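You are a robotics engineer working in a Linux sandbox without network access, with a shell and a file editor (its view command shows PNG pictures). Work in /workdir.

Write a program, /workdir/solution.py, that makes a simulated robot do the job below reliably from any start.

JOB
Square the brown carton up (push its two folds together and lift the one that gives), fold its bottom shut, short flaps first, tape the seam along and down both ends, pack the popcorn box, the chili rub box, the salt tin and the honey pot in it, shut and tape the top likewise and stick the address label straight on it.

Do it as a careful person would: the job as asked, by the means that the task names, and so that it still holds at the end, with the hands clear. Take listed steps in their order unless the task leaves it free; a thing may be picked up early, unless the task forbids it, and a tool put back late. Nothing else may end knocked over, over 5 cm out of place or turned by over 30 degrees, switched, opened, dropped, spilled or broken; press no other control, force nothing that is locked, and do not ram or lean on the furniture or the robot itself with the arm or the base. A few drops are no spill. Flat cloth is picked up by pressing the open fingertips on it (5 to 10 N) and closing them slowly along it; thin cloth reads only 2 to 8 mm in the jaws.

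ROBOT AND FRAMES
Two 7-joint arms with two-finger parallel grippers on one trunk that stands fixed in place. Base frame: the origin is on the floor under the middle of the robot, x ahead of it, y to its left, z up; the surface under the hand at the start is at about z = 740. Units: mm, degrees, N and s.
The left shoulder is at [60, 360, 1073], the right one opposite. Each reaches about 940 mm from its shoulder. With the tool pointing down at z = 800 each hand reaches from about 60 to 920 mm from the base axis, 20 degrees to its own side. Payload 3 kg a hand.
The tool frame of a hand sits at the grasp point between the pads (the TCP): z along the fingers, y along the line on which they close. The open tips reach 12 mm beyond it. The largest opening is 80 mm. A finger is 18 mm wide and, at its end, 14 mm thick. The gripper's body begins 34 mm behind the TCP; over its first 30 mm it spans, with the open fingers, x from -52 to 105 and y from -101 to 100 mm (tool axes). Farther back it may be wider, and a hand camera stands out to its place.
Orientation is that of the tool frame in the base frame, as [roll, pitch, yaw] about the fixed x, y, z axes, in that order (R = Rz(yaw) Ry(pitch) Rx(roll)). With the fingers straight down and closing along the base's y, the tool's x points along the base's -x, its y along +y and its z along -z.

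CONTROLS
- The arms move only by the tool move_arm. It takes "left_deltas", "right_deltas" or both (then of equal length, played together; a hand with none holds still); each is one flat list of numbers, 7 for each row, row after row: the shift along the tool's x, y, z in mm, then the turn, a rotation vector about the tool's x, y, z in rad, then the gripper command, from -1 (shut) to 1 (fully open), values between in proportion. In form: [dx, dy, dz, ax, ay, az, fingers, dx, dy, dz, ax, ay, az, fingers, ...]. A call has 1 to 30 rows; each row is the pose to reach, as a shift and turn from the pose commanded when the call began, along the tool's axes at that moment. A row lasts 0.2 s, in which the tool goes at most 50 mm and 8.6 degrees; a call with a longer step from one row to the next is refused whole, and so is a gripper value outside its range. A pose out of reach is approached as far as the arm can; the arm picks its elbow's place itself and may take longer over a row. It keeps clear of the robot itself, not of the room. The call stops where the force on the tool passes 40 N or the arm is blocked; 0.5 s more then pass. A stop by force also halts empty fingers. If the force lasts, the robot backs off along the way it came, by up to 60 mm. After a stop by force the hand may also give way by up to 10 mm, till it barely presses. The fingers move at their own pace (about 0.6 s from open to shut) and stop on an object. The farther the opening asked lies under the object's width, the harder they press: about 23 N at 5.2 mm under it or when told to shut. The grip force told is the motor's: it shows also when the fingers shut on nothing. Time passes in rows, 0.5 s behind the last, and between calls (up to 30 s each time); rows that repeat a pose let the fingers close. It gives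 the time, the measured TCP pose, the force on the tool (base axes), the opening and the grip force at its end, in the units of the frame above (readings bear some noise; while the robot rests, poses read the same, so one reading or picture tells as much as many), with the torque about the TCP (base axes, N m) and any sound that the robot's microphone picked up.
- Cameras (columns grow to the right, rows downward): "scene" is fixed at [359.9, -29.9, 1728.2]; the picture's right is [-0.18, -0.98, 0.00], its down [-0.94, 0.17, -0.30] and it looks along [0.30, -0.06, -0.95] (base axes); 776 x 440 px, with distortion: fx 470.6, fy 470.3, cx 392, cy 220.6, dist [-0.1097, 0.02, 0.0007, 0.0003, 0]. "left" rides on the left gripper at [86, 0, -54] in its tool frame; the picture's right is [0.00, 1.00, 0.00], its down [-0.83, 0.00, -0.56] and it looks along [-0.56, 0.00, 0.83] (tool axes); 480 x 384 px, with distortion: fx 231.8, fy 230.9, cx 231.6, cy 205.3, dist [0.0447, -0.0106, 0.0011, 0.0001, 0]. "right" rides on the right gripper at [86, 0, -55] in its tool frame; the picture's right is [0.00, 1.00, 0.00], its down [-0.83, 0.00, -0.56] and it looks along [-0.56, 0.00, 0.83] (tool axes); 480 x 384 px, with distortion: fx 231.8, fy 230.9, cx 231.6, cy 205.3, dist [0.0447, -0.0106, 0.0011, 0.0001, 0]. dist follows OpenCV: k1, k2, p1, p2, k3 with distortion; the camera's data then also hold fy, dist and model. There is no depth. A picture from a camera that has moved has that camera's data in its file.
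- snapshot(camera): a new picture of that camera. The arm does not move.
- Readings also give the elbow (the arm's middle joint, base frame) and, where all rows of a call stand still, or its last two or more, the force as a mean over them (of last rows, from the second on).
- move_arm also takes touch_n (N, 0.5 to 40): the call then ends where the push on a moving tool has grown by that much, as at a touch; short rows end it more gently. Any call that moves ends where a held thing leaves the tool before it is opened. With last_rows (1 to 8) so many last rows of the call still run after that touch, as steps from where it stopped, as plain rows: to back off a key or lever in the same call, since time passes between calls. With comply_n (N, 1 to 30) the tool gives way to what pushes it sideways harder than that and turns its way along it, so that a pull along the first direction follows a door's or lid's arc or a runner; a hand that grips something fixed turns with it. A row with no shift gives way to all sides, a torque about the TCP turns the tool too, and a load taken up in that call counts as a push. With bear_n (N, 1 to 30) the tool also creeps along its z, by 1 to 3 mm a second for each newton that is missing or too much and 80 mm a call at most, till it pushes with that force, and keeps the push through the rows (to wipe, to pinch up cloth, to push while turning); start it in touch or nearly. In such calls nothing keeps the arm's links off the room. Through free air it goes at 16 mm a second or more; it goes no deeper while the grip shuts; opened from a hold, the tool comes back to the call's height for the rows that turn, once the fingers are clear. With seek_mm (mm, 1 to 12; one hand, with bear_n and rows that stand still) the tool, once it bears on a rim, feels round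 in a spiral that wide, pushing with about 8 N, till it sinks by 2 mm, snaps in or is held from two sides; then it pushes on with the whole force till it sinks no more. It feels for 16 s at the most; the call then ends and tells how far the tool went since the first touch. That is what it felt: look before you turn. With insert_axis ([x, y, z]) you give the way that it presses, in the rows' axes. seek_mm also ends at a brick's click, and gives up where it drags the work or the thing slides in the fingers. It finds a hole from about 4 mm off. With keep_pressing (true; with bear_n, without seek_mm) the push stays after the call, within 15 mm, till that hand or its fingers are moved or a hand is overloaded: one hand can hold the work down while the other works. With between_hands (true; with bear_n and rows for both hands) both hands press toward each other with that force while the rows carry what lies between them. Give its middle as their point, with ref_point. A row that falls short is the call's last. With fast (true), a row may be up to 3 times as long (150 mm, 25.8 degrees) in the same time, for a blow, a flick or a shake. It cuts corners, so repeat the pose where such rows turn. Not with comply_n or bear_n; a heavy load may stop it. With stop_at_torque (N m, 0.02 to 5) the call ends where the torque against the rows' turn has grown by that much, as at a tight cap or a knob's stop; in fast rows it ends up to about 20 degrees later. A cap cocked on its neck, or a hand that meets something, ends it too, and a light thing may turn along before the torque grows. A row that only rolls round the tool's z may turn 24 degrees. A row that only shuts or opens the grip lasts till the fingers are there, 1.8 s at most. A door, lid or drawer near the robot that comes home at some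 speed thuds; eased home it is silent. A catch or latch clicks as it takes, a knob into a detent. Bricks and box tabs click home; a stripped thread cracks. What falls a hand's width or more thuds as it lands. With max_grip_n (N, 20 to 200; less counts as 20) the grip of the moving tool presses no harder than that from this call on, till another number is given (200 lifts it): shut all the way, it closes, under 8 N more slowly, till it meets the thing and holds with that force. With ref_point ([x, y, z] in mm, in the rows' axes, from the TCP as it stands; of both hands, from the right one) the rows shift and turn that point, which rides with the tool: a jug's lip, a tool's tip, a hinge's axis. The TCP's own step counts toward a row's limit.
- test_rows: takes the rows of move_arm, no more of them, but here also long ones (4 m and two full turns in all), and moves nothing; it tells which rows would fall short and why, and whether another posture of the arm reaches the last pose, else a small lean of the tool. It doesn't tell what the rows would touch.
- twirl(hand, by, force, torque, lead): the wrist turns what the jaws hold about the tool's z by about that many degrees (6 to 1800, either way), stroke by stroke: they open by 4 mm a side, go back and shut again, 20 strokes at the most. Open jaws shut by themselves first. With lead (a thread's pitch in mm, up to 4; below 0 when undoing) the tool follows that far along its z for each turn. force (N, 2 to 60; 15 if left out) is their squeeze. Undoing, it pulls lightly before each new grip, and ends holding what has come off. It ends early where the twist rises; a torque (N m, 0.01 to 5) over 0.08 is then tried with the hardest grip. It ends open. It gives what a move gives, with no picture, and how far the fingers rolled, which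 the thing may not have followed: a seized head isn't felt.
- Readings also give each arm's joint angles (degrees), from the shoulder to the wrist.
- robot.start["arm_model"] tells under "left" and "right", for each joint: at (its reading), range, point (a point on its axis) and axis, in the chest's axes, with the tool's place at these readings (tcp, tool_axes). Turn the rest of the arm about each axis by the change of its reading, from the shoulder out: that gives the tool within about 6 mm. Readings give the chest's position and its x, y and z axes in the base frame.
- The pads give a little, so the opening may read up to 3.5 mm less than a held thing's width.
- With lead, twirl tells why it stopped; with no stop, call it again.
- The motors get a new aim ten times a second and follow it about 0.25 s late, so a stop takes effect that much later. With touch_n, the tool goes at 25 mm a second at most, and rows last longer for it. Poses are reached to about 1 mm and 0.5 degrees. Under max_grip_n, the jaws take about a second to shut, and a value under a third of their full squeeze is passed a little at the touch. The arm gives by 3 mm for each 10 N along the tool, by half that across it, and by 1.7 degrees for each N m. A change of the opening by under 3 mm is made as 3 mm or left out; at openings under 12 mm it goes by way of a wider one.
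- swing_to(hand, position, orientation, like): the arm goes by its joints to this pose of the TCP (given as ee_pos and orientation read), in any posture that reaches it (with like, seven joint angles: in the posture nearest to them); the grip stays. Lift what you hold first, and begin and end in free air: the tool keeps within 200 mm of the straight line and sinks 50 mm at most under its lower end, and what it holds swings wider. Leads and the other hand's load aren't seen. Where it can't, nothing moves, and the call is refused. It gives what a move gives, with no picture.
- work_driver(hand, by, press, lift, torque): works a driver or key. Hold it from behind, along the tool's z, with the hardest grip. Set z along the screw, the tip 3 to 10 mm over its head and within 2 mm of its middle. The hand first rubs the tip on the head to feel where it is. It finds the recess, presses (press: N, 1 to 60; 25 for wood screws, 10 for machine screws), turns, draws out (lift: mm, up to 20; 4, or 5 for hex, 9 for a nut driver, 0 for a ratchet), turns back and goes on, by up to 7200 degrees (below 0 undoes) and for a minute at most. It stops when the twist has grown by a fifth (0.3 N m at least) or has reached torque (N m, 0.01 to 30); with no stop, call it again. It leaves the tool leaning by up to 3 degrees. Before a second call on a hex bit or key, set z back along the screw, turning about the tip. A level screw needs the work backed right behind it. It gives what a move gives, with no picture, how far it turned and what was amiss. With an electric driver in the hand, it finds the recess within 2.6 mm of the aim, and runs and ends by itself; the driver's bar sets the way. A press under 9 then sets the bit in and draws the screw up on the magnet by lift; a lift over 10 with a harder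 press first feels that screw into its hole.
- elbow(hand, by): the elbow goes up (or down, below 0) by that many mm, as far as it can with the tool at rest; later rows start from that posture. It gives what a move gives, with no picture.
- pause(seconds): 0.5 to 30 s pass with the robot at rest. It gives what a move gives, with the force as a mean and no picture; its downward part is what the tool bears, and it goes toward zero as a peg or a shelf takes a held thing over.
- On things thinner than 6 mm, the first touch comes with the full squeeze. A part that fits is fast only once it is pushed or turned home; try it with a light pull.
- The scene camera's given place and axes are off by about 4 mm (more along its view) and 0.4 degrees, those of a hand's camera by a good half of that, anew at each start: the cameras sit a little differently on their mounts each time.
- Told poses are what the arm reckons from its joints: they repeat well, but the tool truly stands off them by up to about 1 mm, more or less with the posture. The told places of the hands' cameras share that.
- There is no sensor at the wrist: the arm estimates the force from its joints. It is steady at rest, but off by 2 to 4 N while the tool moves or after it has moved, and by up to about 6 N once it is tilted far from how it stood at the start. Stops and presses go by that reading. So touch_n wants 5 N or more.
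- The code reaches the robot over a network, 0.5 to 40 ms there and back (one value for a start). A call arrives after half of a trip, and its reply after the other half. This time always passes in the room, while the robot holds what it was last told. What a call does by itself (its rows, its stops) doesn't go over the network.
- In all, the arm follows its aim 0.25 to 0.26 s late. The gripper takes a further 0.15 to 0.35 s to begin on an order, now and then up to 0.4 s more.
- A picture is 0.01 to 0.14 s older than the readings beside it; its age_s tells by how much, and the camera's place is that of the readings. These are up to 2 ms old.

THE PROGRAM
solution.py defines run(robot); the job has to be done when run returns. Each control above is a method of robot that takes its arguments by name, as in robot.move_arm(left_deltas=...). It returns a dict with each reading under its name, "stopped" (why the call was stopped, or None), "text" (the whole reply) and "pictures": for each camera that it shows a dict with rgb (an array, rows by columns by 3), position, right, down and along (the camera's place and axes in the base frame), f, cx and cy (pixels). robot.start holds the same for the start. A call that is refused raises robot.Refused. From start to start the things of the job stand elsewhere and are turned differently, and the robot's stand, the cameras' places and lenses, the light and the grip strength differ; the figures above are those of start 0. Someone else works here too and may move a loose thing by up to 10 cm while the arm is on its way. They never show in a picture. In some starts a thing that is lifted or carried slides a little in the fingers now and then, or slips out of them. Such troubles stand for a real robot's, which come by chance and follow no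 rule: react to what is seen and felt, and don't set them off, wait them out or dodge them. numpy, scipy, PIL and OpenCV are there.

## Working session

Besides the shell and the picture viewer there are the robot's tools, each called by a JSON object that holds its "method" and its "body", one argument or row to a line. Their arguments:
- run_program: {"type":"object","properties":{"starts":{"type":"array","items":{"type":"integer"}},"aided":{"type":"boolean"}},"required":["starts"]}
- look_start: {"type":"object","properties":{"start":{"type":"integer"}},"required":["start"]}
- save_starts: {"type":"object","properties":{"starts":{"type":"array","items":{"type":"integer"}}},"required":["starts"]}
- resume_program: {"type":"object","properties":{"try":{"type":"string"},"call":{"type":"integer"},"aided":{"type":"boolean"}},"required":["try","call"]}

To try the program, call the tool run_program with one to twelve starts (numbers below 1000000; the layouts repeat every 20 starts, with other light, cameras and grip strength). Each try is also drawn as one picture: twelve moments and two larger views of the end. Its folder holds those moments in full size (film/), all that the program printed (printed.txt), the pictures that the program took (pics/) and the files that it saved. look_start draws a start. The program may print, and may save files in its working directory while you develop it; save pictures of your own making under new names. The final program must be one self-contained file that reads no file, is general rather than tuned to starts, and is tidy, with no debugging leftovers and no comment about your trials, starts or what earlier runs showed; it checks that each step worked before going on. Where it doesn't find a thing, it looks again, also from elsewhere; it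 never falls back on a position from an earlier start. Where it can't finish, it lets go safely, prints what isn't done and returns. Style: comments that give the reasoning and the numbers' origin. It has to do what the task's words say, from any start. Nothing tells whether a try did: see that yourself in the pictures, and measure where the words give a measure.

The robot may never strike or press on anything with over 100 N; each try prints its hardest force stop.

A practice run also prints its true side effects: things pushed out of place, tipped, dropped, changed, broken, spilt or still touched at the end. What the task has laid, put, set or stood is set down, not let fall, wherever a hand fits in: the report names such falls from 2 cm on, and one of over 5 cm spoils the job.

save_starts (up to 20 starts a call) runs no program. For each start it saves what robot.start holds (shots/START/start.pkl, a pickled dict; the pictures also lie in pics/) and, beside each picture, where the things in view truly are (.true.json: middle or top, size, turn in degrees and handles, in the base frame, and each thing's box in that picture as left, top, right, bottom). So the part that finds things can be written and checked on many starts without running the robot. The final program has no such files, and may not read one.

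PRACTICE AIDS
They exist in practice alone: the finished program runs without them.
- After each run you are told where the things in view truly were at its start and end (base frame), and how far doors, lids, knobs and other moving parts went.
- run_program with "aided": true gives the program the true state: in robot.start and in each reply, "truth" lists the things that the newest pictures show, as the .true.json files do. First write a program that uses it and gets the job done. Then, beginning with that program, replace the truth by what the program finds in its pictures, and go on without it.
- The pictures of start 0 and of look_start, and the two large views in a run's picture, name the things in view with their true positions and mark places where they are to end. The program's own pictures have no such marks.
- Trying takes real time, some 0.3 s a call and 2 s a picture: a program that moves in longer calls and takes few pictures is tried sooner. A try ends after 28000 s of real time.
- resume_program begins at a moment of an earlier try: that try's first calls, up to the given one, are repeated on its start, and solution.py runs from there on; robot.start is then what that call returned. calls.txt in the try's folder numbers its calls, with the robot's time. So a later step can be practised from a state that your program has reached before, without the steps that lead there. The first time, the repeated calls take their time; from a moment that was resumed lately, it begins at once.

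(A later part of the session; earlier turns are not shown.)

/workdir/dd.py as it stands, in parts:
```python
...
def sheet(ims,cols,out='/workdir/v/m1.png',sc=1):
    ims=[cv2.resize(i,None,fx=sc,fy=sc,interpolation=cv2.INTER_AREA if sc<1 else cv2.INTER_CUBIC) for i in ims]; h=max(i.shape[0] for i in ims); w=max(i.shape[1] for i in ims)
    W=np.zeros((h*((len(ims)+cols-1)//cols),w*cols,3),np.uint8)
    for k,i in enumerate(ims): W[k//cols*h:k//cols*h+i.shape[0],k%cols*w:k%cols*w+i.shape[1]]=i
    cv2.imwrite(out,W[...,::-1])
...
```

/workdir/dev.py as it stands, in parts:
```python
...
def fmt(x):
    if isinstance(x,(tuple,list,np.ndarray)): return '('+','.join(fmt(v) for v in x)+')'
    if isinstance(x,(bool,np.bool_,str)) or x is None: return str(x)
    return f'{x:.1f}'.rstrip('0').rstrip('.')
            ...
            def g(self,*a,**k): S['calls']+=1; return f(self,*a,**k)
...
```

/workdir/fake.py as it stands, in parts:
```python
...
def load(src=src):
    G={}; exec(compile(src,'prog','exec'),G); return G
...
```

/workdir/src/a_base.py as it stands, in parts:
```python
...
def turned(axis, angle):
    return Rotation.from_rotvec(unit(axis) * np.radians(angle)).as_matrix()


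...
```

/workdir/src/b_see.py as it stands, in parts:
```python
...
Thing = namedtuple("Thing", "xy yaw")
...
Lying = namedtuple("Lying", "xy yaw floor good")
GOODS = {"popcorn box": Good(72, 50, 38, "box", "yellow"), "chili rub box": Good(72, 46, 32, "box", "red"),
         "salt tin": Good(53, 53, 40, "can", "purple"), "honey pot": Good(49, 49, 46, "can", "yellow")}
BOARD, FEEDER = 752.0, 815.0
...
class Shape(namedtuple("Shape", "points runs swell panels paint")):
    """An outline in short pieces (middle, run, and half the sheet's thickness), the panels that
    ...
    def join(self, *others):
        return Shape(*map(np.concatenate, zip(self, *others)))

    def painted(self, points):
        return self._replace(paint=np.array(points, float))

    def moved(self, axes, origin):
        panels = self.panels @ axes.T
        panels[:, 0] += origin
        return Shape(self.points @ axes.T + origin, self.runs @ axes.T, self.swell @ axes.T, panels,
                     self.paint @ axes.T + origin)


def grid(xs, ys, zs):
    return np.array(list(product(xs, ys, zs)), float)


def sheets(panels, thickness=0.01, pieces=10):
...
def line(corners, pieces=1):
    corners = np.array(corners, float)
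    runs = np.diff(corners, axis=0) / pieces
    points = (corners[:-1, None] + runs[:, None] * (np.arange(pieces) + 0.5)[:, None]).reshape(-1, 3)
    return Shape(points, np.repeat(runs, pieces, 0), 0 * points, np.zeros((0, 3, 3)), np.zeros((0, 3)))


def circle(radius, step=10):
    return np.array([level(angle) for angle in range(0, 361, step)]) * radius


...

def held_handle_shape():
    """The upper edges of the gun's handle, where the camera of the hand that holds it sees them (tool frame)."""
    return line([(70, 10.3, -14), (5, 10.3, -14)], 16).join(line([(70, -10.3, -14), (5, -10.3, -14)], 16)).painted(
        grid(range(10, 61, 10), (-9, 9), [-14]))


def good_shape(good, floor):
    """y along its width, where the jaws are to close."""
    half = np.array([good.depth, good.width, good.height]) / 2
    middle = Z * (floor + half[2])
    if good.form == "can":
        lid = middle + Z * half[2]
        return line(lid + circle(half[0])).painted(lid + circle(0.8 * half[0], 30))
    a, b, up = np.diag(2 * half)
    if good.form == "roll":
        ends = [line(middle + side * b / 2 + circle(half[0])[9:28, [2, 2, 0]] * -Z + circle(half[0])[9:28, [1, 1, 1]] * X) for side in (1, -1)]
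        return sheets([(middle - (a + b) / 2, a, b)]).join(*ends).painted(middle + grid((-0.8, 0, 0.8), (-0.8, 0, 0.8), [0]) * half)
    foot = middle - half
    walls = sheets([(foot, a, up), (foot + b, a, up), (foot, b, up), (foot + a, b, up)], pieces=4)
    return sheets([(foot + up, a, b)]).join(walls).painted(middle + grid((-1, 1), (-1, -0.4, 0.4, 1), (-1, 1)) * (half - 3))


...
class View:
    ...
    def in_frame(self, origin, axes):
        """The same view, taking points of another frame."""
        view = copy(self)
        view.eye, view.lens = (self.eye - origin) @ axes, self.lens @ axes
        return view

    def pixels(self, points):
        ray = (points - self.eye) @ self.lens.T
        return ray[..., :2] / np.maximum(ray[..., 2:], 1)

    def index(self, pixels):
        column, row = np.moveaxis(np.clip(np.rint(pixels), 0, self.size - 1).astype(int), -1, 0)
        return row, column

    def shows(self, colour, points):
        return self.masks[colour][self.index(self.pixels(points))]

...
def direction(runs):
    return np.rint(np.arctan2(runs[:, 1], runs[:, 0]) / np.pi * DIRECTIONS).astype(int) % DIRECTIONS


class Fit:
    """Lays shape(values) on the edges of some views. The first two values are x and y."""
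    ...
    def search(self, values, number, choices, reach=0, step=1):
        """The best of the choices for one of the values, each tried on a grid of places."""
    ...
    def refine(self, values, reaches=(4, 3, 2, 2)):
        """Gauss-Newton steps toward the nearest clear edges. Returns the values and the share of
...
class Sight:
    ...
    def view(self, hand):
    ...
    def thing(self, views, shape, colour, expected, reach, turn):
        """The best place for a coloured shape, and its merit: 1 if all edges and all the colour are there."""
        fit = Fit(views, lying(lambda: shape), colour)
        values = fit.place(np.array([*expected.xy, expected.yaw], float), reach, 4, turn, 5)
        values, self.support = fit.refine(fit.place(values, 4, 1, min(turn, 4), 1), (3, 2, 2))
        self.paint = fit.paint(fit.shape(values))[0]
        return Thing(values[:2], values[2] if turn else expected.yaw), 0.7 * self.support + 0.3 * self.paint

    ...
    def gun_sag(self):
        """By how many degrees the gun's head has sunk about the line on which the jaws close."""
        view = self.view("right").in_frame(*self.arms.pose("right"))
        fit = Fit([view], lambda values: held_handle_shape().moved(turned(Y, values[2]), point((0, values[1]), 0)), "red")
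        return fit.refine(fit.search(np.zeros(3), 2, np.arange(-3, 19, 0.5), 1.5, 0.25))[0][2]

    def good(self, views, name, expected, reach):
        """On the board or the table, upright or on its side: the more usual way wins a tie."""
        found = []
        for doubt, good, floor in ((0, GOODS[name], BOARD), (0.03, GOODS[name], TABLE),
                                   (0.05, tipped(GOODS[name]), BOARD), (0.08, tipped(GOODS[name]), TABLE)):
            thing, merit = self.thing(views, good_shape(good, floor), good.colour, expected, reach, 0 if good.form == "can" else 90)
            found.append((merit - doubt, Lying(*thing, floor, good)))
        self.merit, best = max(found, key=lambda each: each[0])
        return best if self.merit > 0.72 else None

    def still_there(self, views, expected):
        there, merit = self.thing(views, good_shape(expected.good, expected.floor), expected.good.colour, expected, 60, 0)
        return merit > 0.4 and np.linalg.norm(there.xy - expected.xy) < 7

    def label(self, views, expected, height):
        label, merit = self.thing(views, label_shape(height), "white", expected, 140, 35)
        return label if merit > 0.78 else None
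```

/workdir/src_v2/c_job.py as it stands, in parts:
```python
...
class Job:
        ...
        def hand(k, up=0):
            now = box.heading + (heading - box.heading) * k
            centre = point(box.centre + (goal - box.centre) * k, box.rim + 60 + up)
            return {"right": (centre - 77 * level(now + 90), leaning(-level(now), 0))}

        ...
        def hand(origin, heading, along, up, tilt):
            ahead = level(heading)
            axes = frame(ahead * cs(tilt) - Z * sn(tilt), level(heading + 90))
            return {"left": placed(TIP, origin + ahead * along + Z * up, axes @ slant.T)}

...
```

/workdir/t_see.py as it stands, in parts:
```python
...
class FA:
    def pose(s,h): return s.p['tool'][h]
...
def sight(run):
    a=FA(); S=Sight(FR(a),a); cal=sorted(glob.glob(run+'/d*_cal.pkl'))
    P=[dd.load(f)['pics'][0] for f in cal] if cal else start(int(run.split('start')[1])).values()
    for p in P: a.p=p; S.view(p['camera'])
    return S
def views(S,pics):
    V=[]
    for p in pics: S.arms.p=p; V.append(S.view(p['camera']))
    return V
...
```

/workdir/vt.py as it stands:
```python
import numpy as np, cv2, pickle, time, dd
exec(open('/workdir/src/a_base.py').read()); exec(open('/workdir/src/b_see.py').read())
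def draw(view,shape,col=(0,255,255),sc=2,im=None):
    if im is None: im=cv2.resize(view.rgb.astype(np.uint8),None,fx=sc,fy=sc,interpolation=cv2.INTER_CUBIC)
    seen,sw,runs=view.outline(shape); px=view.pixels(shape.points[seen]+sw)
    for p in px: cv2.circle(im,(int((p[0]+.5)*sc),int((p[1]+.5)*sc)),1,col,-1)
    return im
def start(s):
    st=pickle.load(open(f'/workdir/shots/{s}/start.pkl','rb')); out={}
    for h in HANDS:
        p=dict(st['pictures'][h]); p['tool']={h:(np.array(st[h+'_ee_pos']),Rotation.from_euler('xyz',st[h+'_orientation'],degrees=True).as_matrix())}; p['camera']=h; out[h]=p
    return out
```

View /workdir/v/m1.png

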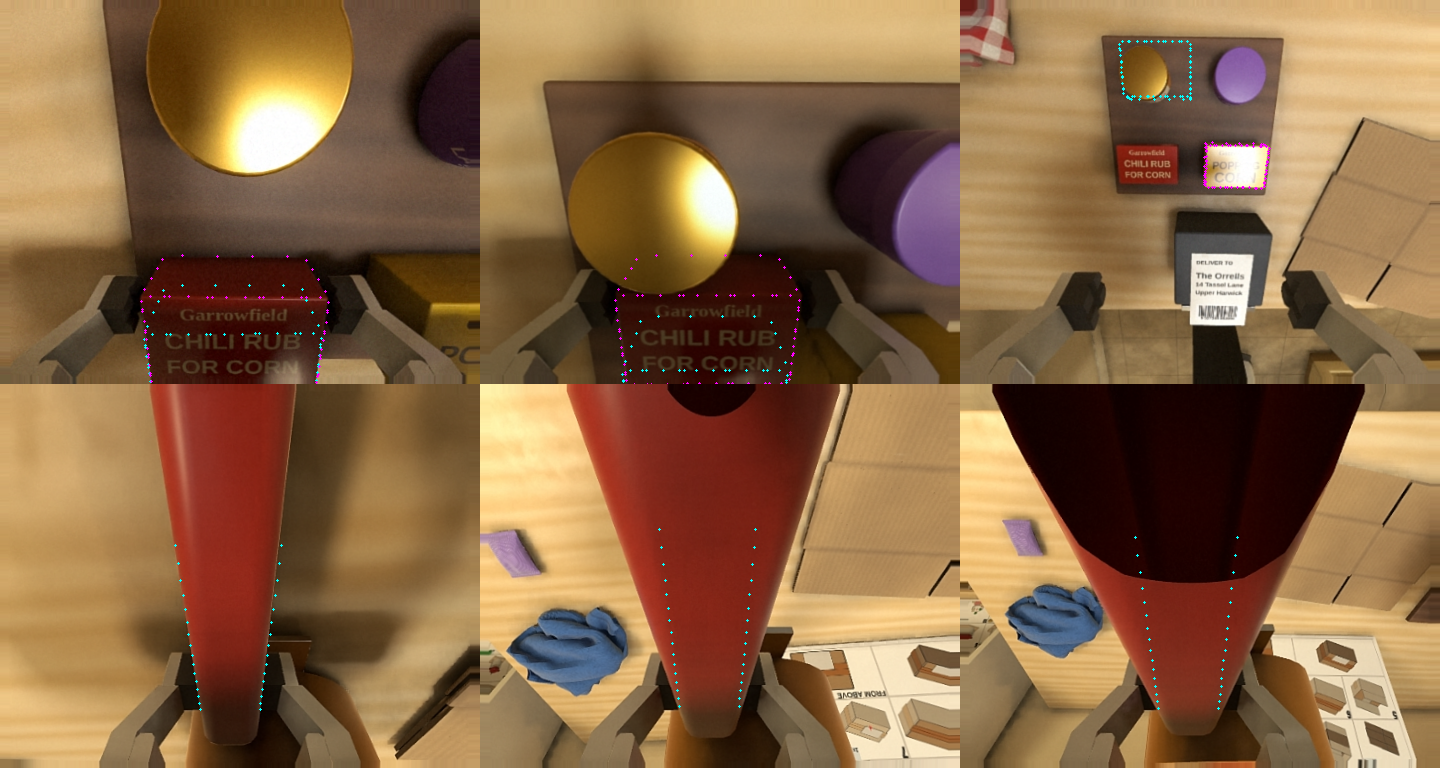

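```bash
cd /workdir && export OMP_NUM_THREADS=1 OPENBLAS_NUM_THREADS=1 && python - <<'E'
import re
s=open('src/b_see.py').read()
a=s.index('def held_handle_shape'); b=s.index('def good_shape')
s=s[:a]+'''def held_handle_shape(eye, sag):
    """The contour of the gun's oval handle (22 by 28 mm) for the camera of the hand that holds it (tool frame)."""
    axes = turned(Y, sag)
    distance = abs(eye @ axes[:, 2])
    half = 11 * distance / np.sqrt(distance ** 2 - 14 ** 2)
    edges = [line([(60, y, 0), (5, y, 0)], 16) for y in (half, -half)]
    return Shape.join(*edges).painted(grid(range(10, 51, 10), (2 - half, half - 2), [0])).moved(axes, np.zeros(3))


'''+s[b:]
a=s.index('        fit = Fit([view], lambda values: held_handle_shape'); b=s.index('    def good(self')
s=s[:a]+'''        fit = Fit([view], lambda values: held_handle_shape(view.eye, values[2]).moved(np.eye(3), values[1] * Y), "red")
        return fit.refine(fit.search(np.zeros(3), 2, np.arange(-3, 21, 0.25), 1.5, 0.25))[0][2]

'''+s[b:]
a=s.index('        ends = [line(middle + side'); b=s.index('        return sheets([(middle - (a + b) / 2')
s=s[:a]+'''        arc = circle(half[0])[:19, [0, 2, 1]]
        ends = [line(middle + side * b / 2 + arc) for side in (1, -1)]
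'''+s[b:]
open('src/b_see.py','w').write(s)
E
cat > t1.py <<'E'
from t_see import *
R=[];L=[]
for run in sorted(glob.glob('runs/06[0-4]*')):
    S=sight(run)
    for f in sorted(glob.glob(run+'/d*.pkl')):
        if not('hand' in f or 'good' in f): continue
        d=pickle.load(open(f,'rb'))
        if d['kind']=='hand' and d['name']=='red tape gun' and 20<d['width']<24 and d['name'] in d['T']:
            d=dd.load(f); S.arms.p=d['pics'][0]; t=d['T'][d['name']]['tilt']%90; R.append((t,round(S.gun_sag(),1)))
        if d.get('last') and d['true'] is not None:
            d=dd.load(f); V=views(S,d['pics']); name=d['args'][0]; e=Thing(*d['args'][1][:2]); g=GOODS[name]; row=[]
            if np.linalg.norm(e.xy-d['true'][0])>6: continue
            for off in ((0,0),(22,0),(-22,0),(35,0),(-35,0),(0,20)):
                t,m=S.thing(V,good_shape(g,BOARD),g.colour,e._replace(xy=e.xy+off),4,0); row.append((S.support,S.paint))
            L.append((name,row))
print(sorted(R))
for n in GOODS:
    A=np.array([r for m,r in L if m==n]); M=A@[.7,.3]; print(n,len(A),'merit: true min',M[:,0].min().round(2),'off max',M[:,1:].max(0).round(2),'| paint',A[:,0,1].min().round(2),A[:,1:,1].max(0).round(2),'| sup',A[:,0,0].min().round(2),A[:,1:,0].max(0).round(2))
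E
python t1.py
```

```text
[(0, np.float64(-1.9)), (0, np.float64(-1.6)), (0, np.float64(-0.6)), (0, np.float64(-0.5)), (0, np.float64(-0.3)), (0, np.float64(-0.1)), (0, np.float64(0.5)), (0, np.float64(0.7)), (0, np.float64(1.1)), (0, np.float64(1.3)), (0, np.float64(1.6)), (0, np.float64(2.3)), (0, np.float64(3.0)), (0, np.float64(4.0)), (0, np.float64(4.1)), (0, np.float64(7.1)), (0, np.float64(7.2)), (0, np.float64(8.2)), (0, np.float64(8.5)), (0, np.float64(8.7)), (0, np.float64(8.8)), (0, np.float64(9.1)), (0, np.float64(9.2)), (0, np.float64(9.5)), (0, np.float64(9.8)), (0, np.float64(10.0)), (1, np.float64(-1.7)), (1, np.float64(-0.7)), (1, np.float64(-0.6)), (1, np.float64(-0.5)), (1, np.float64(1.1)), (1, np.float64(2.0)), (1, np.float64(8.1)), (1, np.float64(8.1)), (1, np.float64(10.1)), (1, np.float64(11.5)), (4, np.float64(3.0)), (4, np.float64(3.2)), (4, np.float64(11.8)), (6, np.float64(-2.7)), (13, np.float64(-0.8)), (17, np.float64(-0.9))]
popcorn box 17 merit: true min 0.9 off max [0.66 0.72 0.57 0.7  0.8 ] | paint 0.88 [0.62 0.75 0.5  0.75 0.88] | sup 0.91 [0.68 0.7  0.63 0.7  0.76]
chili rub box 15 merit: true min 0.69 off max [0.63 0.88 0.6  0.81 0.81] | paint 0.81 [0.56 1.   0.5  0.94 0.75] | sup 0.64 [0.66 0.85 0.65 0.87 0.86]
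salt tin 18 merit: true min 0.91 off max [0.73 0.58 0.49 0.68 0.67] | paint 1.0 [0.92 0.54 0.46 0.46 0.62] | sup 0.88 [0.71 0.63 0.54 0.84 0.7 ]
honey pot 17 merit: true min 0.93 off max [0.69 0.64 0.62 0.61 0.67] | paint 1.0 [1.   0.62 1.   0.46 0.92] | sup 0.89 [0.56 0.71 0.54 0.74 0.67]
```

```bash
cd /workdir && export OMP_NUM_THREADS=1 OPENBLAS_NUM_THREADS=1 && cat > t1.py <<'E'
from t_see import *
R=[];ims=[]
def sag2(view):
    def match(sag):
        axes = turned(Y, sag); distance = abs(view.eye @ axes[:, 2]); half = 11 * distance / np.sqrt(distance ** 2 - 14 ** 2)
        return sum(k*view.shows("red", grid(range(10, 47, 2), (-y*half, y*half), [0]) @ axes.T).mean() for k,ys in ((1,(.85,.9,.95)),(-1,(1.05,1.1,1.15))) for y in ys)
    s=max(np.arange(-5, 21, 0.5), key=match); return s,match(s)/3
for run in sorted(glob.glob('runs/06[2-4]*')):
    S=sight(run)
    for f in sorted(glob.glob(run+'/d*hand.pkl')):
        d=pickle.load(open(f,'rb'))
        if d['kind']=='hand' and d['name']=='red tape gun' and 20<d['width']<24 and d['name'] in d['T']:
            d=dd.load(f); S.arms.p=d['pics'][0]; t=d['T'][d['name']]['tilt']%90; v=S.view('right').in_frame(*S.arms.pose('right')); s,m=sag2(v); R.append((t,s,m))
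            if t>3 or len(ims)<3:
                im=v.rgb.astype(np.uint8); im[v.masks['red']]//=2; im[v.masks['red'],2]+=100; ims.append(draw(v,held_handle_shape(v.eye,t),sc=1,im=im))
print(fmt(sorted(R))); dd.sheet(ims,5,sc=.6)
E
python t1.py
```

```text
((0,5.5,0.7),(0,6,0.9),(0,6.5,0.8),(0,7,0.7),(0,7,1),(0,8,0.9),(0,8.5,0.9),(0,9.5,0.9),(0,9.5,1),(0,10,1),(0,12,0.5),(0,12,0.8),(0,12,0.8),(0,12,0.9),(0,12.5,0.7),(0,13,0.8),(0,13,0.8),(0,13,0.8),(0,13,0.8),(0,13.5,0.8),(0,14,0.5),(0,14,0.8),(0,14.5,0.8),(0,14.5,0.8),(0,15.5,0.5),(0,15.5,0.5),(1,7.5,0.7),(1,9,0.7),(1,9.5,0.6),(1,10,0.6),(1,10.5,0.7),(1,11.5,0.7),(1,11.5,0.8),(1,12.5,0.8),(1,13,0.8),(1,16,0.5),(4,10.5,0.9),(4,11.5,0.9),(4,13.5,0.9),(6,17,0.8),(13,20.5,0.9),(17,20.5,0.1))
```

View /workdir/v/m1.png

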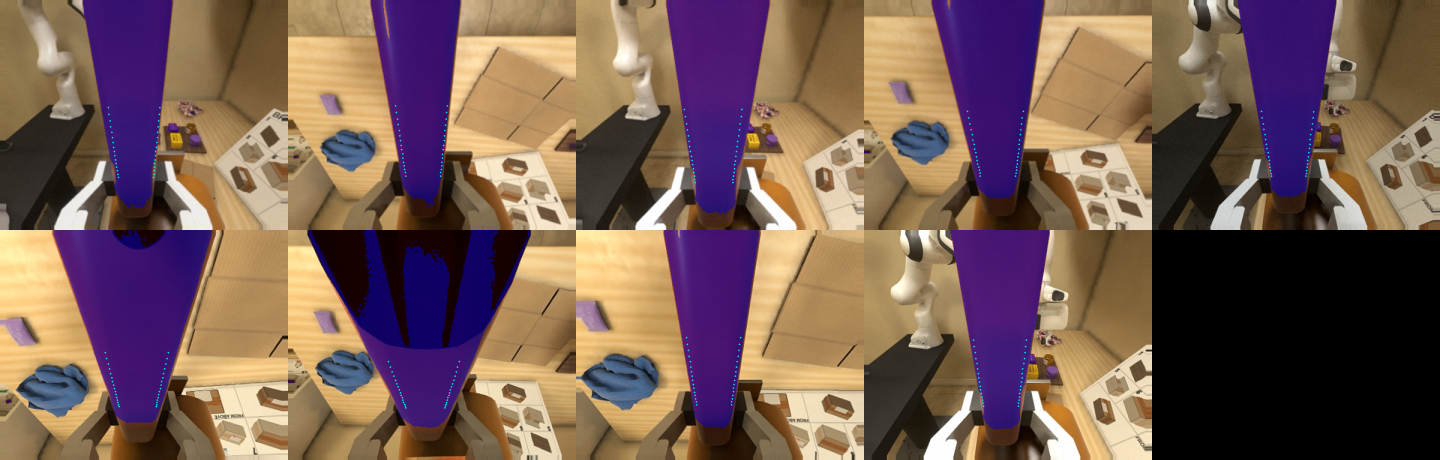

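```bash
cd /workdir && export OMP_NUM_THREADS=1 OPENBLAS_NUM_THREADS=1 && cat > t1.py <<'E'
from t_see import *
R=[];ims=[]
for run in sorted(glob.glob('runs/06[2-4]*')):
    S=sight(run)
    for f in sorted(glob.glob(run+'/d*hand.pkl')):
        d=pickle.load(open(f,'rb'))
        if d['kind']=='hand' and d['name']=='red tape gun' and 20<d['width']<24 and d['name'] in d['T']:
            d=dd.load(f); S.arms.p=d['pics'][0]; T=d['T'][d['name']]; p,Rr=S.arms.pose('right'); v=S.view('right').in_frame(p,Rr)
            h=Rr.T@(np.array(T['handles'][0])-p); c=Rr.T@(np.array(T['centre'])-p)
            ys=np.arange(0,30,.1); W=[]
            for x in (15,30,45):
                W.append(sum(ys[np.argmin(np.r_[v.shows('red',grid([x],s*ys,[0]))[20:-1],False])+20] for s in(1,-1))/2)
            R.append((T['tilt']%90,h[2],c[2],*W,f[5:21]))
for r in sorted(R): print(fmt(r))
E
python t1.py
```

```text
(0,-0.7,0.1,11.8,13,13.5,064_start50/d013)
(0,-0.5,-1,13.7,13.3,13.3,062_start46/d004)
(0,-0.3,0.4,11.8,13.4,15.8,063_start50/d005)
(0,-0.2,0.6,11.5,12.9,13.4,063_start52/d005)
(0,-0.2,-0.6,11.6,13.4,14.1,063_start53/d005)
(0,-0.2,0.2,13.9,13.8,13.8,064_start41/d005)
(0,-0.1,0.8,12.2,13.4,13.7,062_start47/d003)
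(0,-0.1,0.1,13.9,14,13.8,064_start41/d009)
(0,0,0.2,13.7,13.4,13.4,064_start46/d008)
(0,0.1,0.1,12.1,13.6,13.7,063_start43/d005)
(0,0.1,-0.1,13.6,13.7,13.4,064_start50/d012)
(0,0.1,0.1,11.6,13.1,13.8,064_start50/d009)
(0,0.1,0.3,13.8,13.5,13.5,064_start50/d005)
(0,0.2,-0.2,13.7,13.4,13.2,064_start46/d005)
(0,0.2,-0.1,13.8,13.7,13.4,064_start50/d008)
(0,0.3,0.1,13.6,13.4,13.4,064_start47/d005)
(0,0.3,-0.1,11.8,13.6,13.6,063_start41/d005)
(0,0.5,0.5,13.4,13.3,13.4,064_start47/d015)
(0,0.5,0.5,13.6,13.4,13.4,064_start47/d010)
(0,0.5,0.5,12.2,13.1,13.5,062_start43/d003)
(0,0.5,0.2,11.7,13.1,13.2,062_start46/d003)
(0,0.6,0.8,11.1,13.3,13.8,063_start44/d005)
(0,0.6,0.7,11.5,12.8,13.1,063_start46/d005)
(0,0.8,0.5,13.4,13.4,13.2,064_start46/d012)
(0,0.8,0.8,11.7,12.9,14.9,064_start46/d009)
(0,1,1.3,11.4,13.2,13.8,062_start44/d003)
(1,-0.9,0.6,13.8,13.4,13.5,062_start47/d004)
(1,-0.6,1,13.9,13.4,13.5,062_start44/d004)
(1,-0.3,0.4,14.4,14.1,13.8,062_start42/d004)
(1,-0.2,1.2,11.9,13.2,13.4,063_start51/d005)
(1,-0.2,1.2,13.6,13.2,13.2,062_start41/d004)
(1,-0.1,0.6,11.6,13.1,13.3,062_start41/d003)
(1,0.1,0.8,12.3,13.3,15.5,064_start47/d016)
(1,0.2,0.9,12.2,13.8,14,062_start42/d003)
(1,0.2,0.4,13.7,13.2,13.2,062_start43/d004)
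(1,0.6,1.2,11.4,12.9,15.6,063_start48/d005)
(4,-2.7,2.3,13.9,13.8,14.1,064_start47/d011)
(4,-2.6,4.4,11.7,13.7,15.6,064_start46/d013)
(4,-2.6,3.4,11.9,13.8,15.9,064_start47/d012)
(6,-5.2,3.8,14.8,15,15.6,064_start41/d006)
(13,-11.3,9.7,17.1,18.5,20.1,064_start47/d006)
(17,-14.7,12.2,20.2,23,25.8,064_start47/d007)
```

```bash
cd /workdir && export OMP_NUM_THREADS=1 OPENBLAS_NUM_THREADS=1 && sed -i 's/half = 11 \* distance \/ np.sqrt(distance \*\* 2 - 14 \*\* 2)/half = 12.8 * distance \/ np.sqrt(distance ** 2 - 17 ** 2)/; s/edges = \[line(\[(60, y, 0), (5, y, 0)\], 16)/edges = [line([(72, y, 0), (10, y, 0)], 16)/; s/grid(range(10, 51, 10), (2 - half, half - 2), \[0\])/grid(range(20, 51, 10), (2 - half, half - 2), [0])/' src/b_see.py && cat > t1.py <<'E'
from t_see import *
R=[]
for run in sorted(glob.glob('runs/06[2-4]*')):
    S=sight(run)
    for f in sorted(glob.glob(run+'/d*hand.pkl')):
        d=pickle.load(open(f,'rb'))
        if d['kind']=='hand' and d['name']=='red tape gun' and 20<d['width']<24 and d['name'] in d['T']:
            d=dd.load(f); S.arms.p=d['pics'][0]; t=d['T'][d['name']]['tilt']%90; R.append((t,S.gun_sag()))
print(fmt(sorted(R)))
E
python t1.py
```

```text
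<string>:101: RuntimeWarning: invalid value encountered in sqrt
<string>:187: RuntimeWarning: invalid value encountered in cast
Traceback (most recent call last):
  File "/workdir/t1.py", line 8, in <module>
    d=dd.load(f); S.arms.p=d['pics'][0]; t=d['T'][d['name']]['tilt']%90; R.append((t,S.gun_sag()))
                                                                                     ~~~~~~~~~^^
  File "<string>", line 347, in gun_sag
  File "<string>", line 240, in search
  File "<string>", line 224, in score
  File "<string>", line 220, in paint
  File "<string>", line 191, in shows
IndexError: index -9223372036854775808 is out of bounds for axis 0 with size 384
```

```bash
cd /workdir && export OMP_NUM_THREADS=1 OPENBLAS_NUM_THREADS=1 && sed -i 's/return fit.refine(fit.search(np.zeros(3), 2, np.arange(-3, 21, 0.25), 1.5, 0.25))\[0\]\[2\]/return fit.search(np.zeros(3), 2, np.arange(-3, 19, 0.25), 1.5, 0.25)[2]/' src/b_see.py && python t1.py
```

```text
((0,-2),(0,-1.2),(0,-1.2),(0,-0.5),(0,-0.5),(0,-0.5),(0,-0.5),(0,-0.2),(0,-0.2),(0,-0.2),(0,-0.2),(0,0),(0,0.2),(0,0.5),(0,0.5),(0,0.5),(0,0.5),(0,0.8),(0,0.8),(0,0.8),(0,1),(0,1),(0,1.8),(0,2.2),(0,2.5),(0,2.8),(1,-1.8),(1,-0.5),(1,0),(1,0.2),(1,0.5),(1,1),(1,1),(1,1.5),(1,1.8),(1,1.8),(4,3.5),(4,3.8),(4,4),(6,8.2),(13,15),(17,1))
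```

```bash
cd /workdir && export OMP_NUM_THREADS=1 OPENBLAS_NUM_THREADS=1 && sed -i 's/line(\[(72, y, 0), (10, y, 0)\], 16)/line([(75 - 1.7 * sag, y, 0), (10, y, 0)], 16)/; s/grid(range(20, 51, 10), (2 - half, half - 2), \[0\])/grid((20, 30, 40), (2 - half, half - 2), [0])/' src/b_see.py && python t1.py;  sed -i 's/half = 12.8 \* distance/half = 12.9 * distance/' src/b_see.py && python t1.py
```

```text
((0,-3),(0,-3),(0,-3),(0,-3),(0,-2.2),(0,-2.2),(0,-2),(0,-2),(0,-1.8),(0,-1.5),(0,-1.5),(0,-1.5),(0,-1.5),(0,-1.5),(0,-1.2),(0,-1.2),(0,-1.2),(0,-1),(0,-1),(0,-0.8),(0,-0.8),(0,-0.5),(0,-0.5),(0,-0.5),(0,0),(0,0.5),(1,-3),(1,-3),(1,-2.8),(1,-1.5),(1,-1.2),(1,-0.8),(1,-0.8),(1,-0.5),(1,-0.2),(1,0.5),(4,-3),(4,-2.8),(4,2.2),(6,-0.2),(13,-3),(17,-3))
((0,-3),(0,-3),(0,-2.8),(0,-2.5),(0,-2.5),(0,-2.2),(0,-2.2),(0,-2.2),(0,-2),(0,-2),(0,-1.8),(0,-1.8),(0,-1.5),(0,-1.5),(0,-1.2),(0,-1.2),(0,-1.2),(0,-1.2),(0,-1.2),(0,-1),(0,-0.8),(0,-0.8),(0,-0.8),(0,-0.8),(0,-0.5),(0,-0.5),(1,-3),(1,-3),(1,-2),(1,-1.5),(1,-1.2),(1,-1),(1,-0.8),(1,-0.8),(1,0.2),(1,0.5),(4,-3),(4,1.8),(4,2),(6,-0.5),(13,-3),(17,-3))
```

```bash
cd /workdir && export OMP_NUM_THREADS=1 OPENBLAS_NUM_THREADS=1 && cat > t1.py <<'E'
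from t_see import *
D=[]
for run in sorted(glob.glob('runs/06[2-4]*')):
    S=sight(run)
    for f in sorted(glob.glob(run+'/d*hand.pkl')):
        d=pickle.load(open(f,'rb'))
        if d['kind']=='hand' and d['name']=='red tape gun' and 20<d['width']<24 and d['name'] in d['T']:
            d=dd.load(f); S.arms.p=d['pics'][0]; t=d['T'][d['name']]['tilt']%90; D.append((t,S.view('right').in_frame(*S.arms.pose('right'))))
def est(view,a,b,x0,x1,k):
    def clearness(sag):
        axes = turned(Y, sag); distance = abs(view.eye @ axes[:, 2]); half = a * distance / np.sqrt(distance ** 2 - b ** 2)
        tot=[]
        for y in np.arange(-1.5,1.6,.25):
            v=0
            for s in(1,-1):
                px=view.pixels(grid(np.linspace(x0,x1-k*sag,30),[y+s*half],[0])@axes.T)
                v+=view.edges[(direction(px[-1:]-px[:1]),*view.index(px))].mean()
            tot.append(v)
        return max(tot)
    return max(np.arange(-3, 19, 0.25), key=clearness)
for par in((12.8,17,10,75,1.7),(13,16,10,75,1.7),(13.1,16,30,85,2.2),(13.1,16,45,90,2.2)):
    R=np.array(sorted((t,est(v,*par)) for t,v in D)); e=R[:,1]-R[:,0]; print(par,e[:36].mean().round(2),e[:36].std().round(2),abs(e[:36]).max(),R[36:,1])
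E
python t1.py
```

```text
(12.8, 17, 10, 75, 1.7) 0.85 0.98 3.0 [ 4.25  4.25  4.25  8.75 16.   18.75]
(13, 16, 10, 75, 1.7) 0.3 1.02 2.75 [ 3.5   3.75  4.25  8.5  16.25 18.75]
(13.1, 16, 30, 85, 2.2) -0.03 0.83 2.0 [ 3.25  3.5   3.5   8.   16.   18.75]
(13.1, 16, 45, 90, 2.2) -0.06 0.78 1.75 [ 3.25  3.5   3.5   7.75 15.5  18.75]
```

```bash
cd /workdir && export OMP_NUM_THREADS=1 OPENBLAS_NUM_THREADS=1 && python - <<'E'
s=open('src/b_see.py').read()
a=s.index('def held_handle_shape'); b=s.index('def good_shape')
s=s[:a]+s[b:]
a=s.index('        fit = Fit([view], lambda values: held_handle_shape'); b=s.index('    def good(self')
s=s[:a]+'''
        def clearness(sag, shift):
            axes = turned(Y, sag)
            half = 12.9 / np.sqrt(1 - (17.5 / (view.eye @ axes[:, 2])) ** 2)
            edges = (view.pixels(grid(np.linspace(45, 90 - 2.2 * sag, 30), [shift + y], [0]) @ axes.T) for y in (half, -half))
            return sum(view.edges[(direction(edge[-1:] - edge[:1]), *view.index(edge))].mean() for edge in edges)

        return max(product(np.arange(-3, 19, 0.25), np.arange(-1.5, 1.6, 0.25)), key=lambda each: clearness(*each))[0]

'''+s[b:]
a=s.index('        there, merit = self.thing(views, good_shape(expected.good'); b=s.index('    def label(self')
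s=s[:a]+'''        shape = good_shape(expected.good, expected.floor)
        here, elsewhere = (self.thing(views, shape, expected.good.colour, expected, reach, 0)[1] for reach in (0, 60))
        return here > max(0.6, elsewhere - 0.07)

'''+s[b:]
open('src/b_see.py','w').write(s)
E
cat > t1.py <<'E'
from t_see import *
R=[];L=[]
for run in sorted(glob.glob('runs/06[0-4]*')):
    S=sight(run)
    for f in sorted(glob.glob(run+'/d*.pkl')):
        if not('hand' in f or 'good' in f): continue
        d=pickle.load(open(f,'rb'))
        if d['kind']=='hand' and d['name']=='red tape gun' and 20<d['width']<24 and d['name'] in d['T']:
            d=dd.load(f); S.arms.p=d['pics'][0]; t=d['T'][d['name']]['tilt']%90; R.append((t,round(S.gun_sag(),1)))
        if d.get('last') and d['true'] is not None:
            d=dd.load(f); V=views(S,d['pics']); name=d['args'][0]; e=Thing(*d['args'][1][:2]); g=GOODS[name]; row=[]
            if np.linalg.norm(e.xy-d['true'][0])>6: print('moved',f,S.still_there(V,Lying(*e,BOARD,g))); continue
            L.append((name,[S.still_there(V,Lying(e.xy+off,e.yaw,BOARD,g)) for off in ((0,0),(22,0),(-22,0),(35,0),(-35,0),(0,20))]))
print(fmt(sorted(R)))
for n in GOODS:
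    A=np.array([r for m,r in L if m==n]); print(n,len(A),A.sum(0))
E
python t1.py
```

```text
moved runs/064_start50/d043_good.pkl False
((0,-1.2),(0,-0.8),(0,-0.5),(0,-0.2),(0,-0.2),(0,0),(0,0),(0,0),(0,0.2),(0,0.2),(0,0.2),(0,0.2),(0,0.5),(0,0.5),(0,0.5),(0,0.5),(0,0.8),(0,0.8),(0,0.8),(0,0.8),(0,1),(0,1),(0,1),(0,1.2),(0,1.8),(0,2),(1,-0.5),(1,0),(1,0.2),(1,0.5),(1,0.8),(1,0.8),(1,1),(1,1.2),(1,1.2),(1,1.5),(4,3.8),(4,3.8),(4,3.8),(6,7.8),(13,15),(17,18.8))
popcorn box 17 [17  0  0  0  0  0]
chili rub box 15 [15  0  6  0  3  0]
salt tin 18 [18  0  0  0  0  0]
honey pot 17 [17  0  0  0  0  0]
```

```bash
cd /workdir && grep -h "feel\|STOP" runs/060*/log.txt runs/061*/log.txt | cut -c1-170; grep -h -B1 "TROUBLE" runs/064*/log.txt | cut -c1-200; cat kin.py | head -70
```

```text
   feel drag_sleeve -4 (3.3,5.2,9.2)
   feel pop_sleeve 12 (6.8,11.4,18.6,21.9,29.3)
   feel tape_seam -13 (17.3,20.1)
   feel tape_seam -120 (6.3)
   feel tape_seam 9 (8.4)
   feel tape_seam -11 (15.3,16.8)
   [121] tape_seam:842 STOP None ['heard: snap']
   feel flip_box 71 (4.1,8.9,12.2,15.9)
   [188] stow_good:894 STOP stopped in row 9 (left hand): the force on the tool changed by as much as was asked; the commanded pose now lies on the row's line, as far alo
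   [205] stow_good:894 STOP stopped in row 9 (left hand): the force on the tool changed by as much as was asked; the commanded pose now lies on the row's line, as far alo
   [222] stow_good:894 STOP stopped in row 9 (left hand): the force on the tool changed by as much as was asked; the commanded pose now lies on the row's line, as far alo
   [254] stow_good:900 STOP stopped in row 8 (left hand): the force on the tool changed by as much as was asked; the commanded pose now lies on the row's line, as far alo
   feel tape_seam -13 (18.4,22.1)
   feel tape_seam -120 (6)
   feel tape_seam 9 (10.4)
   feel tape_seam -11 (15.1,18.7)
   [332] tape_seam:851 STOP None ['heard: snap']
   feel press_label -5 (6.4,10)
   [58] gun:1087 STOP stopped in row 8 (right hand): the held thing left the tool; the commanded pose is now the measured one ['stopped in row 8 (right hand): the held thing left the tool; the command
   H TROUBLE red tape gun 66.2 : stopped in row 8 (right hand): the held thing left the tool; the com | pose (618.7,-590.7,980.9) w 0.0 []
--
[73] d15 gun  None ERR ((454.7,-582.4),50) s0.48 p0.11
   H TROUBLE red tape gun 80.7 to be seen | pose (568.6,-480.6,1000.3) w 80.0 []
--
   [150] good:1096 STOP stopped in row 4 (left hand): the held thing left the tool; the commanded pose is now the measured one ['heard: thud', 'stopped in row 4 (left hand): the held thing left the to
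   H TROUBLE salt tin 163.6 : stopped in row 4 (left hand): the held thing left the tool; the comm | pose (771.2,19.9,989.8) w 0.0 ['thud']
--
   [315] good:1096 STOP stopped in row 4 (left hand): the held thing left the tool; the commanded pose is now the measured one ['heard: thud', 'stopped in row 4 (left hand): the held thing left the to
   H TROUBLE salt tin 353.2 : stopped in row 4 (left hand): the held thing left the tool; the comm | pose (753.6,19.4,989.7) w 40.2 ['thud']
--
   [172] take_good:886 STOP stopped in row 5 (left hand): the force on the tool changed by as much as was asked; the commanded pose now lies on the row's line, as far along as the tool got []
   H TROUBLE chili rub box 197.5 he fingers at the chili rub box | pose (730.6,116.3,796.8) w 80.0 []
--
   d38 still False s0.77 p0.44
   H TROUBLE chili rub box 292.6  not between the fingers | pose (766.6,92.8,779.9) w 80.0 []
--
   [276] take_good:886 STOP stopped in row 5 (left hand): the force on the tool changed by as much as was asked; the commanded pose now lies on the row's line, as far along as the tool got []
   H TROUBLE chili rub box 311.8 he fingers at the chili rub box | pose (750.5,149,798) w 79.9 []
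--
   d43 still False s0.89 p1.00
   H TROUBLE honey pot 351.6  between the fingers | pose (826.3,118.9,794.4) w 79.9 []
import numpy as np, pickle
from scipy.spatial.transform import Rotation as Rot
M=pickle.load(open('/workdir/shots/14/start.pkl','rb'))['arm_model']; CH=np.array([0,0,1073.])
for m in M.values():
    for k in('axis','point','at','range','tcp','tool_axes'): m[k]=np.array(m[k],float)
    m['axis']/=np.linalg.norm(m['axis'],axis=1)[:,None]
    m['K']=np.array([[[0,-a[2],a[1]],[a[2],0,-a[0]],[-a[1],a[0],0]] for a in m['axis']]); m['K2']=m['K']@m['K']
I3=np.eye(3)
def fk(h,q,full=False):
    m=M[h]; R=I3; t=np.zeros(3); pts=[]; ax=[]
    a=np.radians(q-m['at']); Rs=I3+np.sin(a)[:,None,None]*m['K']+(1-np.cos(a))[:,None,None]*m['K2']
    for i in range(7):
        p=m['point'][i]; w=R@p+t; pts.append(w); ax.append(R@m['axis'][i])
        R=R@Rs[i]; t=w-R@p
    P=R@m['tcp']+t+CH; Q=R@m['tool_axes'].T
    return (P,Q,np.array(pts)+CH,np.array(ax)) if full else (P,Q)
def rv(R):
    v=np.array([R[2,1]-R[1,2],R[0,2]-R[2,0],R[1,0]-R[0,1]])/2; s=np.linalg.norm(v); c=(np.trace(R)-1)/2
    return v*(np.arctan2(s,c)/s) if s>1e-9 else v
def ik(h,p,R,q0=None,it=60,k=0.15):
    m=M[h]; lo,hi=m['range'].T; q=np.array(m['at'] if q0 is None else q0,float); mid=(lo+hi)/2; half=(hi-lo)/2
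    for i in range(it):
        P,Q,pts,ax=fk(h,q,True); e=np.r_[p-P,200*rv(R@Q.T)]; n=np.linalg.norm(e)
        J=np.vstack([np.cross(ax,P-pts).T,200*ax.T]); Ji=J.T@np.linalg.inv(J@J.T+100*np.eye(6))
        g=-k*((q-mid)/half)**5 if i<it-6 else np.zeros(7)
        dq=Ji@(e*min(1,80/(n+1e-9)))+(np.eye(7)-Ji@J)@g
        q=np.clip(q+np.degrees(dq),lo,hi)
    return q,n
def margin(h,q):
    lo,hi=M[h]['range'].T; return np.minimum(q-lo,hi-q).min()
def _hand():
    S=[]
    for y in(-78,-52,-26,0,26,52,78):
        for z in(-60,-84): S.append([0,y,z,31])
    for y in(-47,47): S+= [[0,y,2,12],[0,y,-18,15]]
    S+=[[-38,0,-58,18],[-38,0,-76,18],[92,0,-67,24],[66,0,-80,12],[45,0,-95,14]]
    S+=[[0,0,z,r] for z,r in((-125,48),(-160,50),(-200,50),(-245,50))]
    return np.array(S,float)
HAND=_hand()
def spheres(h,q):
    P,Q,pts,ax=fk(h,q,True); S=[np.c_[P+HAND[:,:3]@Q.T,HAND[:,3]]]
    sh,el=pts[1],pts[3]
    a5=ax[4]; n=np.cross(ax[4],ax[5]); t=((pts[5]-pts[4])@np.cross(ax[5],n))/(a5@np.cross(ax[5],n)); wr=pts[4]+t*a5
    for a,b,r in((sh,el,70),(el,wr+(el-wr)*.45,60)):
        S.append(np.c_[np.linspace(a,b,9),np.full(9,r)])
    S.append(np.c_[[wr-ax[5]*70,wr-ax[5]*35,wr,wr-ax[5]*75+(el-wr)*.2],[50,50,50,35]])
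    return np.vstack(S)
def clear(ql,qr):
    A,B=spheres('left',ql),spheres('right',qr); D=np.linalg.norm(A[:,None,:3]-B[None,:,:3],axis=2)-A[:,None,3]-B[None,:,3]
    i,j=np.unravel_index(D.argmin(),D.shape); return D[i,j],i,j
from scipy.spatial.transform import Slerp
def sim(h,poses,q,step=30):
    q=np.array(q,float); a=fk(h,q); out=[]
    for b in poses:
        n=int(max(1,np.linalg.norm(b[0]-a[0])/step,np.degrees(np.linalg.norm(rv(b[1]@a[1].T)))/6)); sl=Slerp([0,1],Rot.from_matrix([a[1],b[1]])); w=999; E=0; q4=999
        for t in np.linspace(0,1,n+1)[1:]:
            q,e=ik(h,a[0]+(b[0]-a[0])*t,sl(t).as_matrix(),q,it=8); w=min(w,margin(h,q)); E=max(E,e); q4=min(q4,q[3])
        out.append(f'm{w:.0f} e{E:.0f} q4>{q4:.0f} {np.round(q).astype(int).tolist()}'); a=b
    return out
def follow(h,poses,q,k=0.05):
    """small-step tracking; returns list of (worst margin or -error, q) per pose"""
    q=np.array(q,float); a=fk(h,q); out=[]
    for b in poses:
        n=int(max(1,np.linalg.norm(b[0]-a[0])/25,np.degrees(Rot.from_matrix(b[1]@a[1].T).magnitude())/5)); sl=Slerp([0,1],Rot.from_matrix([a[1],b[1]])); w=999
        for t in np.linspace(0,1,n+1)[1:]:
            p=a[0]+(b[0]-a[0])*t; R=sl(t).as_matrix(); q,e=step(h,p,R,q,k); w=min(w,margin(h,q) if e<3 else -e)
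        out.append((w,q)); a=b
    return out
def step(h,p,R,q,k):
    m=M[h]; lo,hi=m['range'].T; mid=(lo+hi)/2; half=(hi-lo)/2
```

```bash
cd /workdir && grep -h "^   H " runs/064*/log.txt | cut -c1-90 | grep -B2 "TROUBLE.*stopped\| [1-9][0-9]* [0-9.]* (" | cut -c1-100; grep -h "left the tool" runs/063*/log.txt | cut -c1-110; sed -n 70,90p kin.py
```

```text
   H red tape gun 0 19.3 (-39.1,17,0.2,0,22.1) 15.0
   H red tape gun 14 43.5 (-39.3,17.3,3.8,6,21.9) 0.0
   H red tape gun 0 64.0 (-39.7,17.4,0.1,0,22.1) 0.0
   H TROUBLE red tape gun 66.2 : stopped in row 8 (right hand): the held thing left the to
--
   H chili rub box 0 130.2 (-19.1,-0.7,5.7,0,71.8) -94.0
   H salt tin 0 156.6 (-5.3,0,15.4,0,52.2) -94.0
   H TROUBLE salt tin 163.6 : stopped in row 4 (left hand): the held thing left the tool; 
--
   H red tape gun 0 19.5 (-42.5,17.7,-0.2,0,22) 5.0
   H red tape gun 0 64.6 (-41.8,18,0.2,0,22) 0.0
   H red tape gun 2 73.3 (-42,16.8,0.8,90,22) 128.0
   H red tape gun 0 116.1 (-41.2,17.4,0.5,0,22) -1.0
   H red tape gun 2 125.1 (-40.6,16.9,4.4,94,22) 89.0
--
   H chili rub box 0 322.5 (-17.5,0.4,7.5,0,71.8) -100.0
   H salt tin 0 349.7 (-3.6,0.4,14.8,0,51.8) -101.0
   H TROUBLE salt tin 353.2 : stopped in row 4 (left hand): the held thing left the tool; 
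--
   H honey pot 0 369.1 (-3.5,-0.1,18.4,0,47.9) -101.0
   H red tape gun 0 19.4 (-39.8,16.9,0.1,0,22.1) -6.0
   H red tape gun 1 21.6 (-38.3,16.5,9.7,13,22.1) -7.0
   H red tape gun 14 45.2 (-38.1,17.3,12.2,17,22.1) 0.0
   H red tape gun 0 65.7 (-39.6,17.5,0.5,0,22.1) 0.0
   H red tape gun 1 67.8 (-39.7,16.9,2.3,4,22.1) 0.0
   H red tape gun 2 74.3 (-39.9,16.7,3.4,94,22.1) 89.0
   H red tape gun 0 116.9 (-39.7,16.8,0.5,0,22.1) 0.0
   H red tape gun 2 125.5 (-40.2,17.3,0.8,91,22.1) 80.0
--
   H red tape gun 0 19.5 (-40.4,18,0.3,0,22.1) 12.0
   H red tape gun 0 64.6 (-39.9,17.8,-0.1,0,21.8) 0.0
   H red tape gun 2 73.2 (-40.3,17.4,0.1,90,21.8) -174.0
   H red tape gun 0 115.5 (-39,17.3,-0.1,0,22.1) 0.0
   H red tape gun 2 124.1 (-38.9,16.8,0.1,90,21.8) 68.0
   [17] lay_gun:579 STOP stopped in row 13 (right hand): the held thing left the tool; the commanded pose is n
TROUBLE red tape gun the move was stopped: stopped in row 13 (right hand): the held thing left the tool; the c
LET GO Trouble('the move was stopped: stopped in row 13 (right hand): the held thing left the tool; the comman
   [77] take_good:889 STOP stopped in row 7 (left hand): the held thing left the tool; the commanded pose is n
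TROUBLE honey pot the move was stopped: stopped in row 7 (left hand): the held thing left the tool; the comman
LET GO Trouble('the move was stopped: stopped in row 7 (left hand): the held thing left the tool; the commande
   [77] take_good:889 STOP stopped in row 4 (left hand): the held thing left the tool; the commanded pose is n
TROUBLE honey pot the move was stopped: stopped in row 4 (left hand): the held thing left the tool; the comman
LET GO Trouble('the move was stopped: stopped in row 4 (left hand): the held thing left the tool; the commande
   [13] gun:1086 STOP stopped in row 4 (right hand): the held thing left the tool; the commanded pose is now t
TROUBLE red tape gun the move was stopped: stopped in row 4 (right hand): the held thing left the tool; the co
LET GO Trouble('the move was stopped: stopped in row 4 (right hand): the held thing left the tool; the command
   [43] take_good:889 STOP stopped in row 8 (left hand): the held thing left the tool; the commanded pose is n
TROUBLE chili rub box the move was stopped: stopped in row 8 (left hand): the held thing left the tool; the co
LET GO Trouble('the move was stopped: stopped in row 8 (left hand): the held thing left the tool; the commande
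    m=M[h]; lo,hi=m['range'].T; mid=(lo+hi)/2; half=(hi-lo)/2
    for i in range(8):
        P,Q,pts,ax=fk(h,q,True); e=np.r_[p-P,200*rv(R@Q.T)]; n=np.linalg.norm(e)
        if i>1 and n<0.5: break
        J=np.vstack([np.cross(ax,P-pts).T,200*ax.T]); Ji=J.T@np.linalg.inv(J@J.T+200*np.eye(6))
        g=-k*((q-mid)/half)**5*(i<2)
        dq=Ji@e+(np.eye(7)-Ji@J)@g; dq*=min(1,0.15/np.abs(dq).max())
        q=np.clip(q+np.degrees(dq),lo,hi)
    return q,n
def options(h,p,R,n=30,seed=0):
    rng=np.random.default_rng(seed); lo,hi=M[h]['range'].T; out=[]
    for i in range(n):
        q=lo+(hi-lo)*(0.15+0.7*rng.random(7))
        for j in range(14): q,e=step(h,p,R,q,0.3)
        q,e=step(h,p,R,q,0)
        if e<1 and all(np.abs(q-o).max()>25 for o in out): out.append(q)
    return sorted(out,key=lambda q:-margin(h,q))
```

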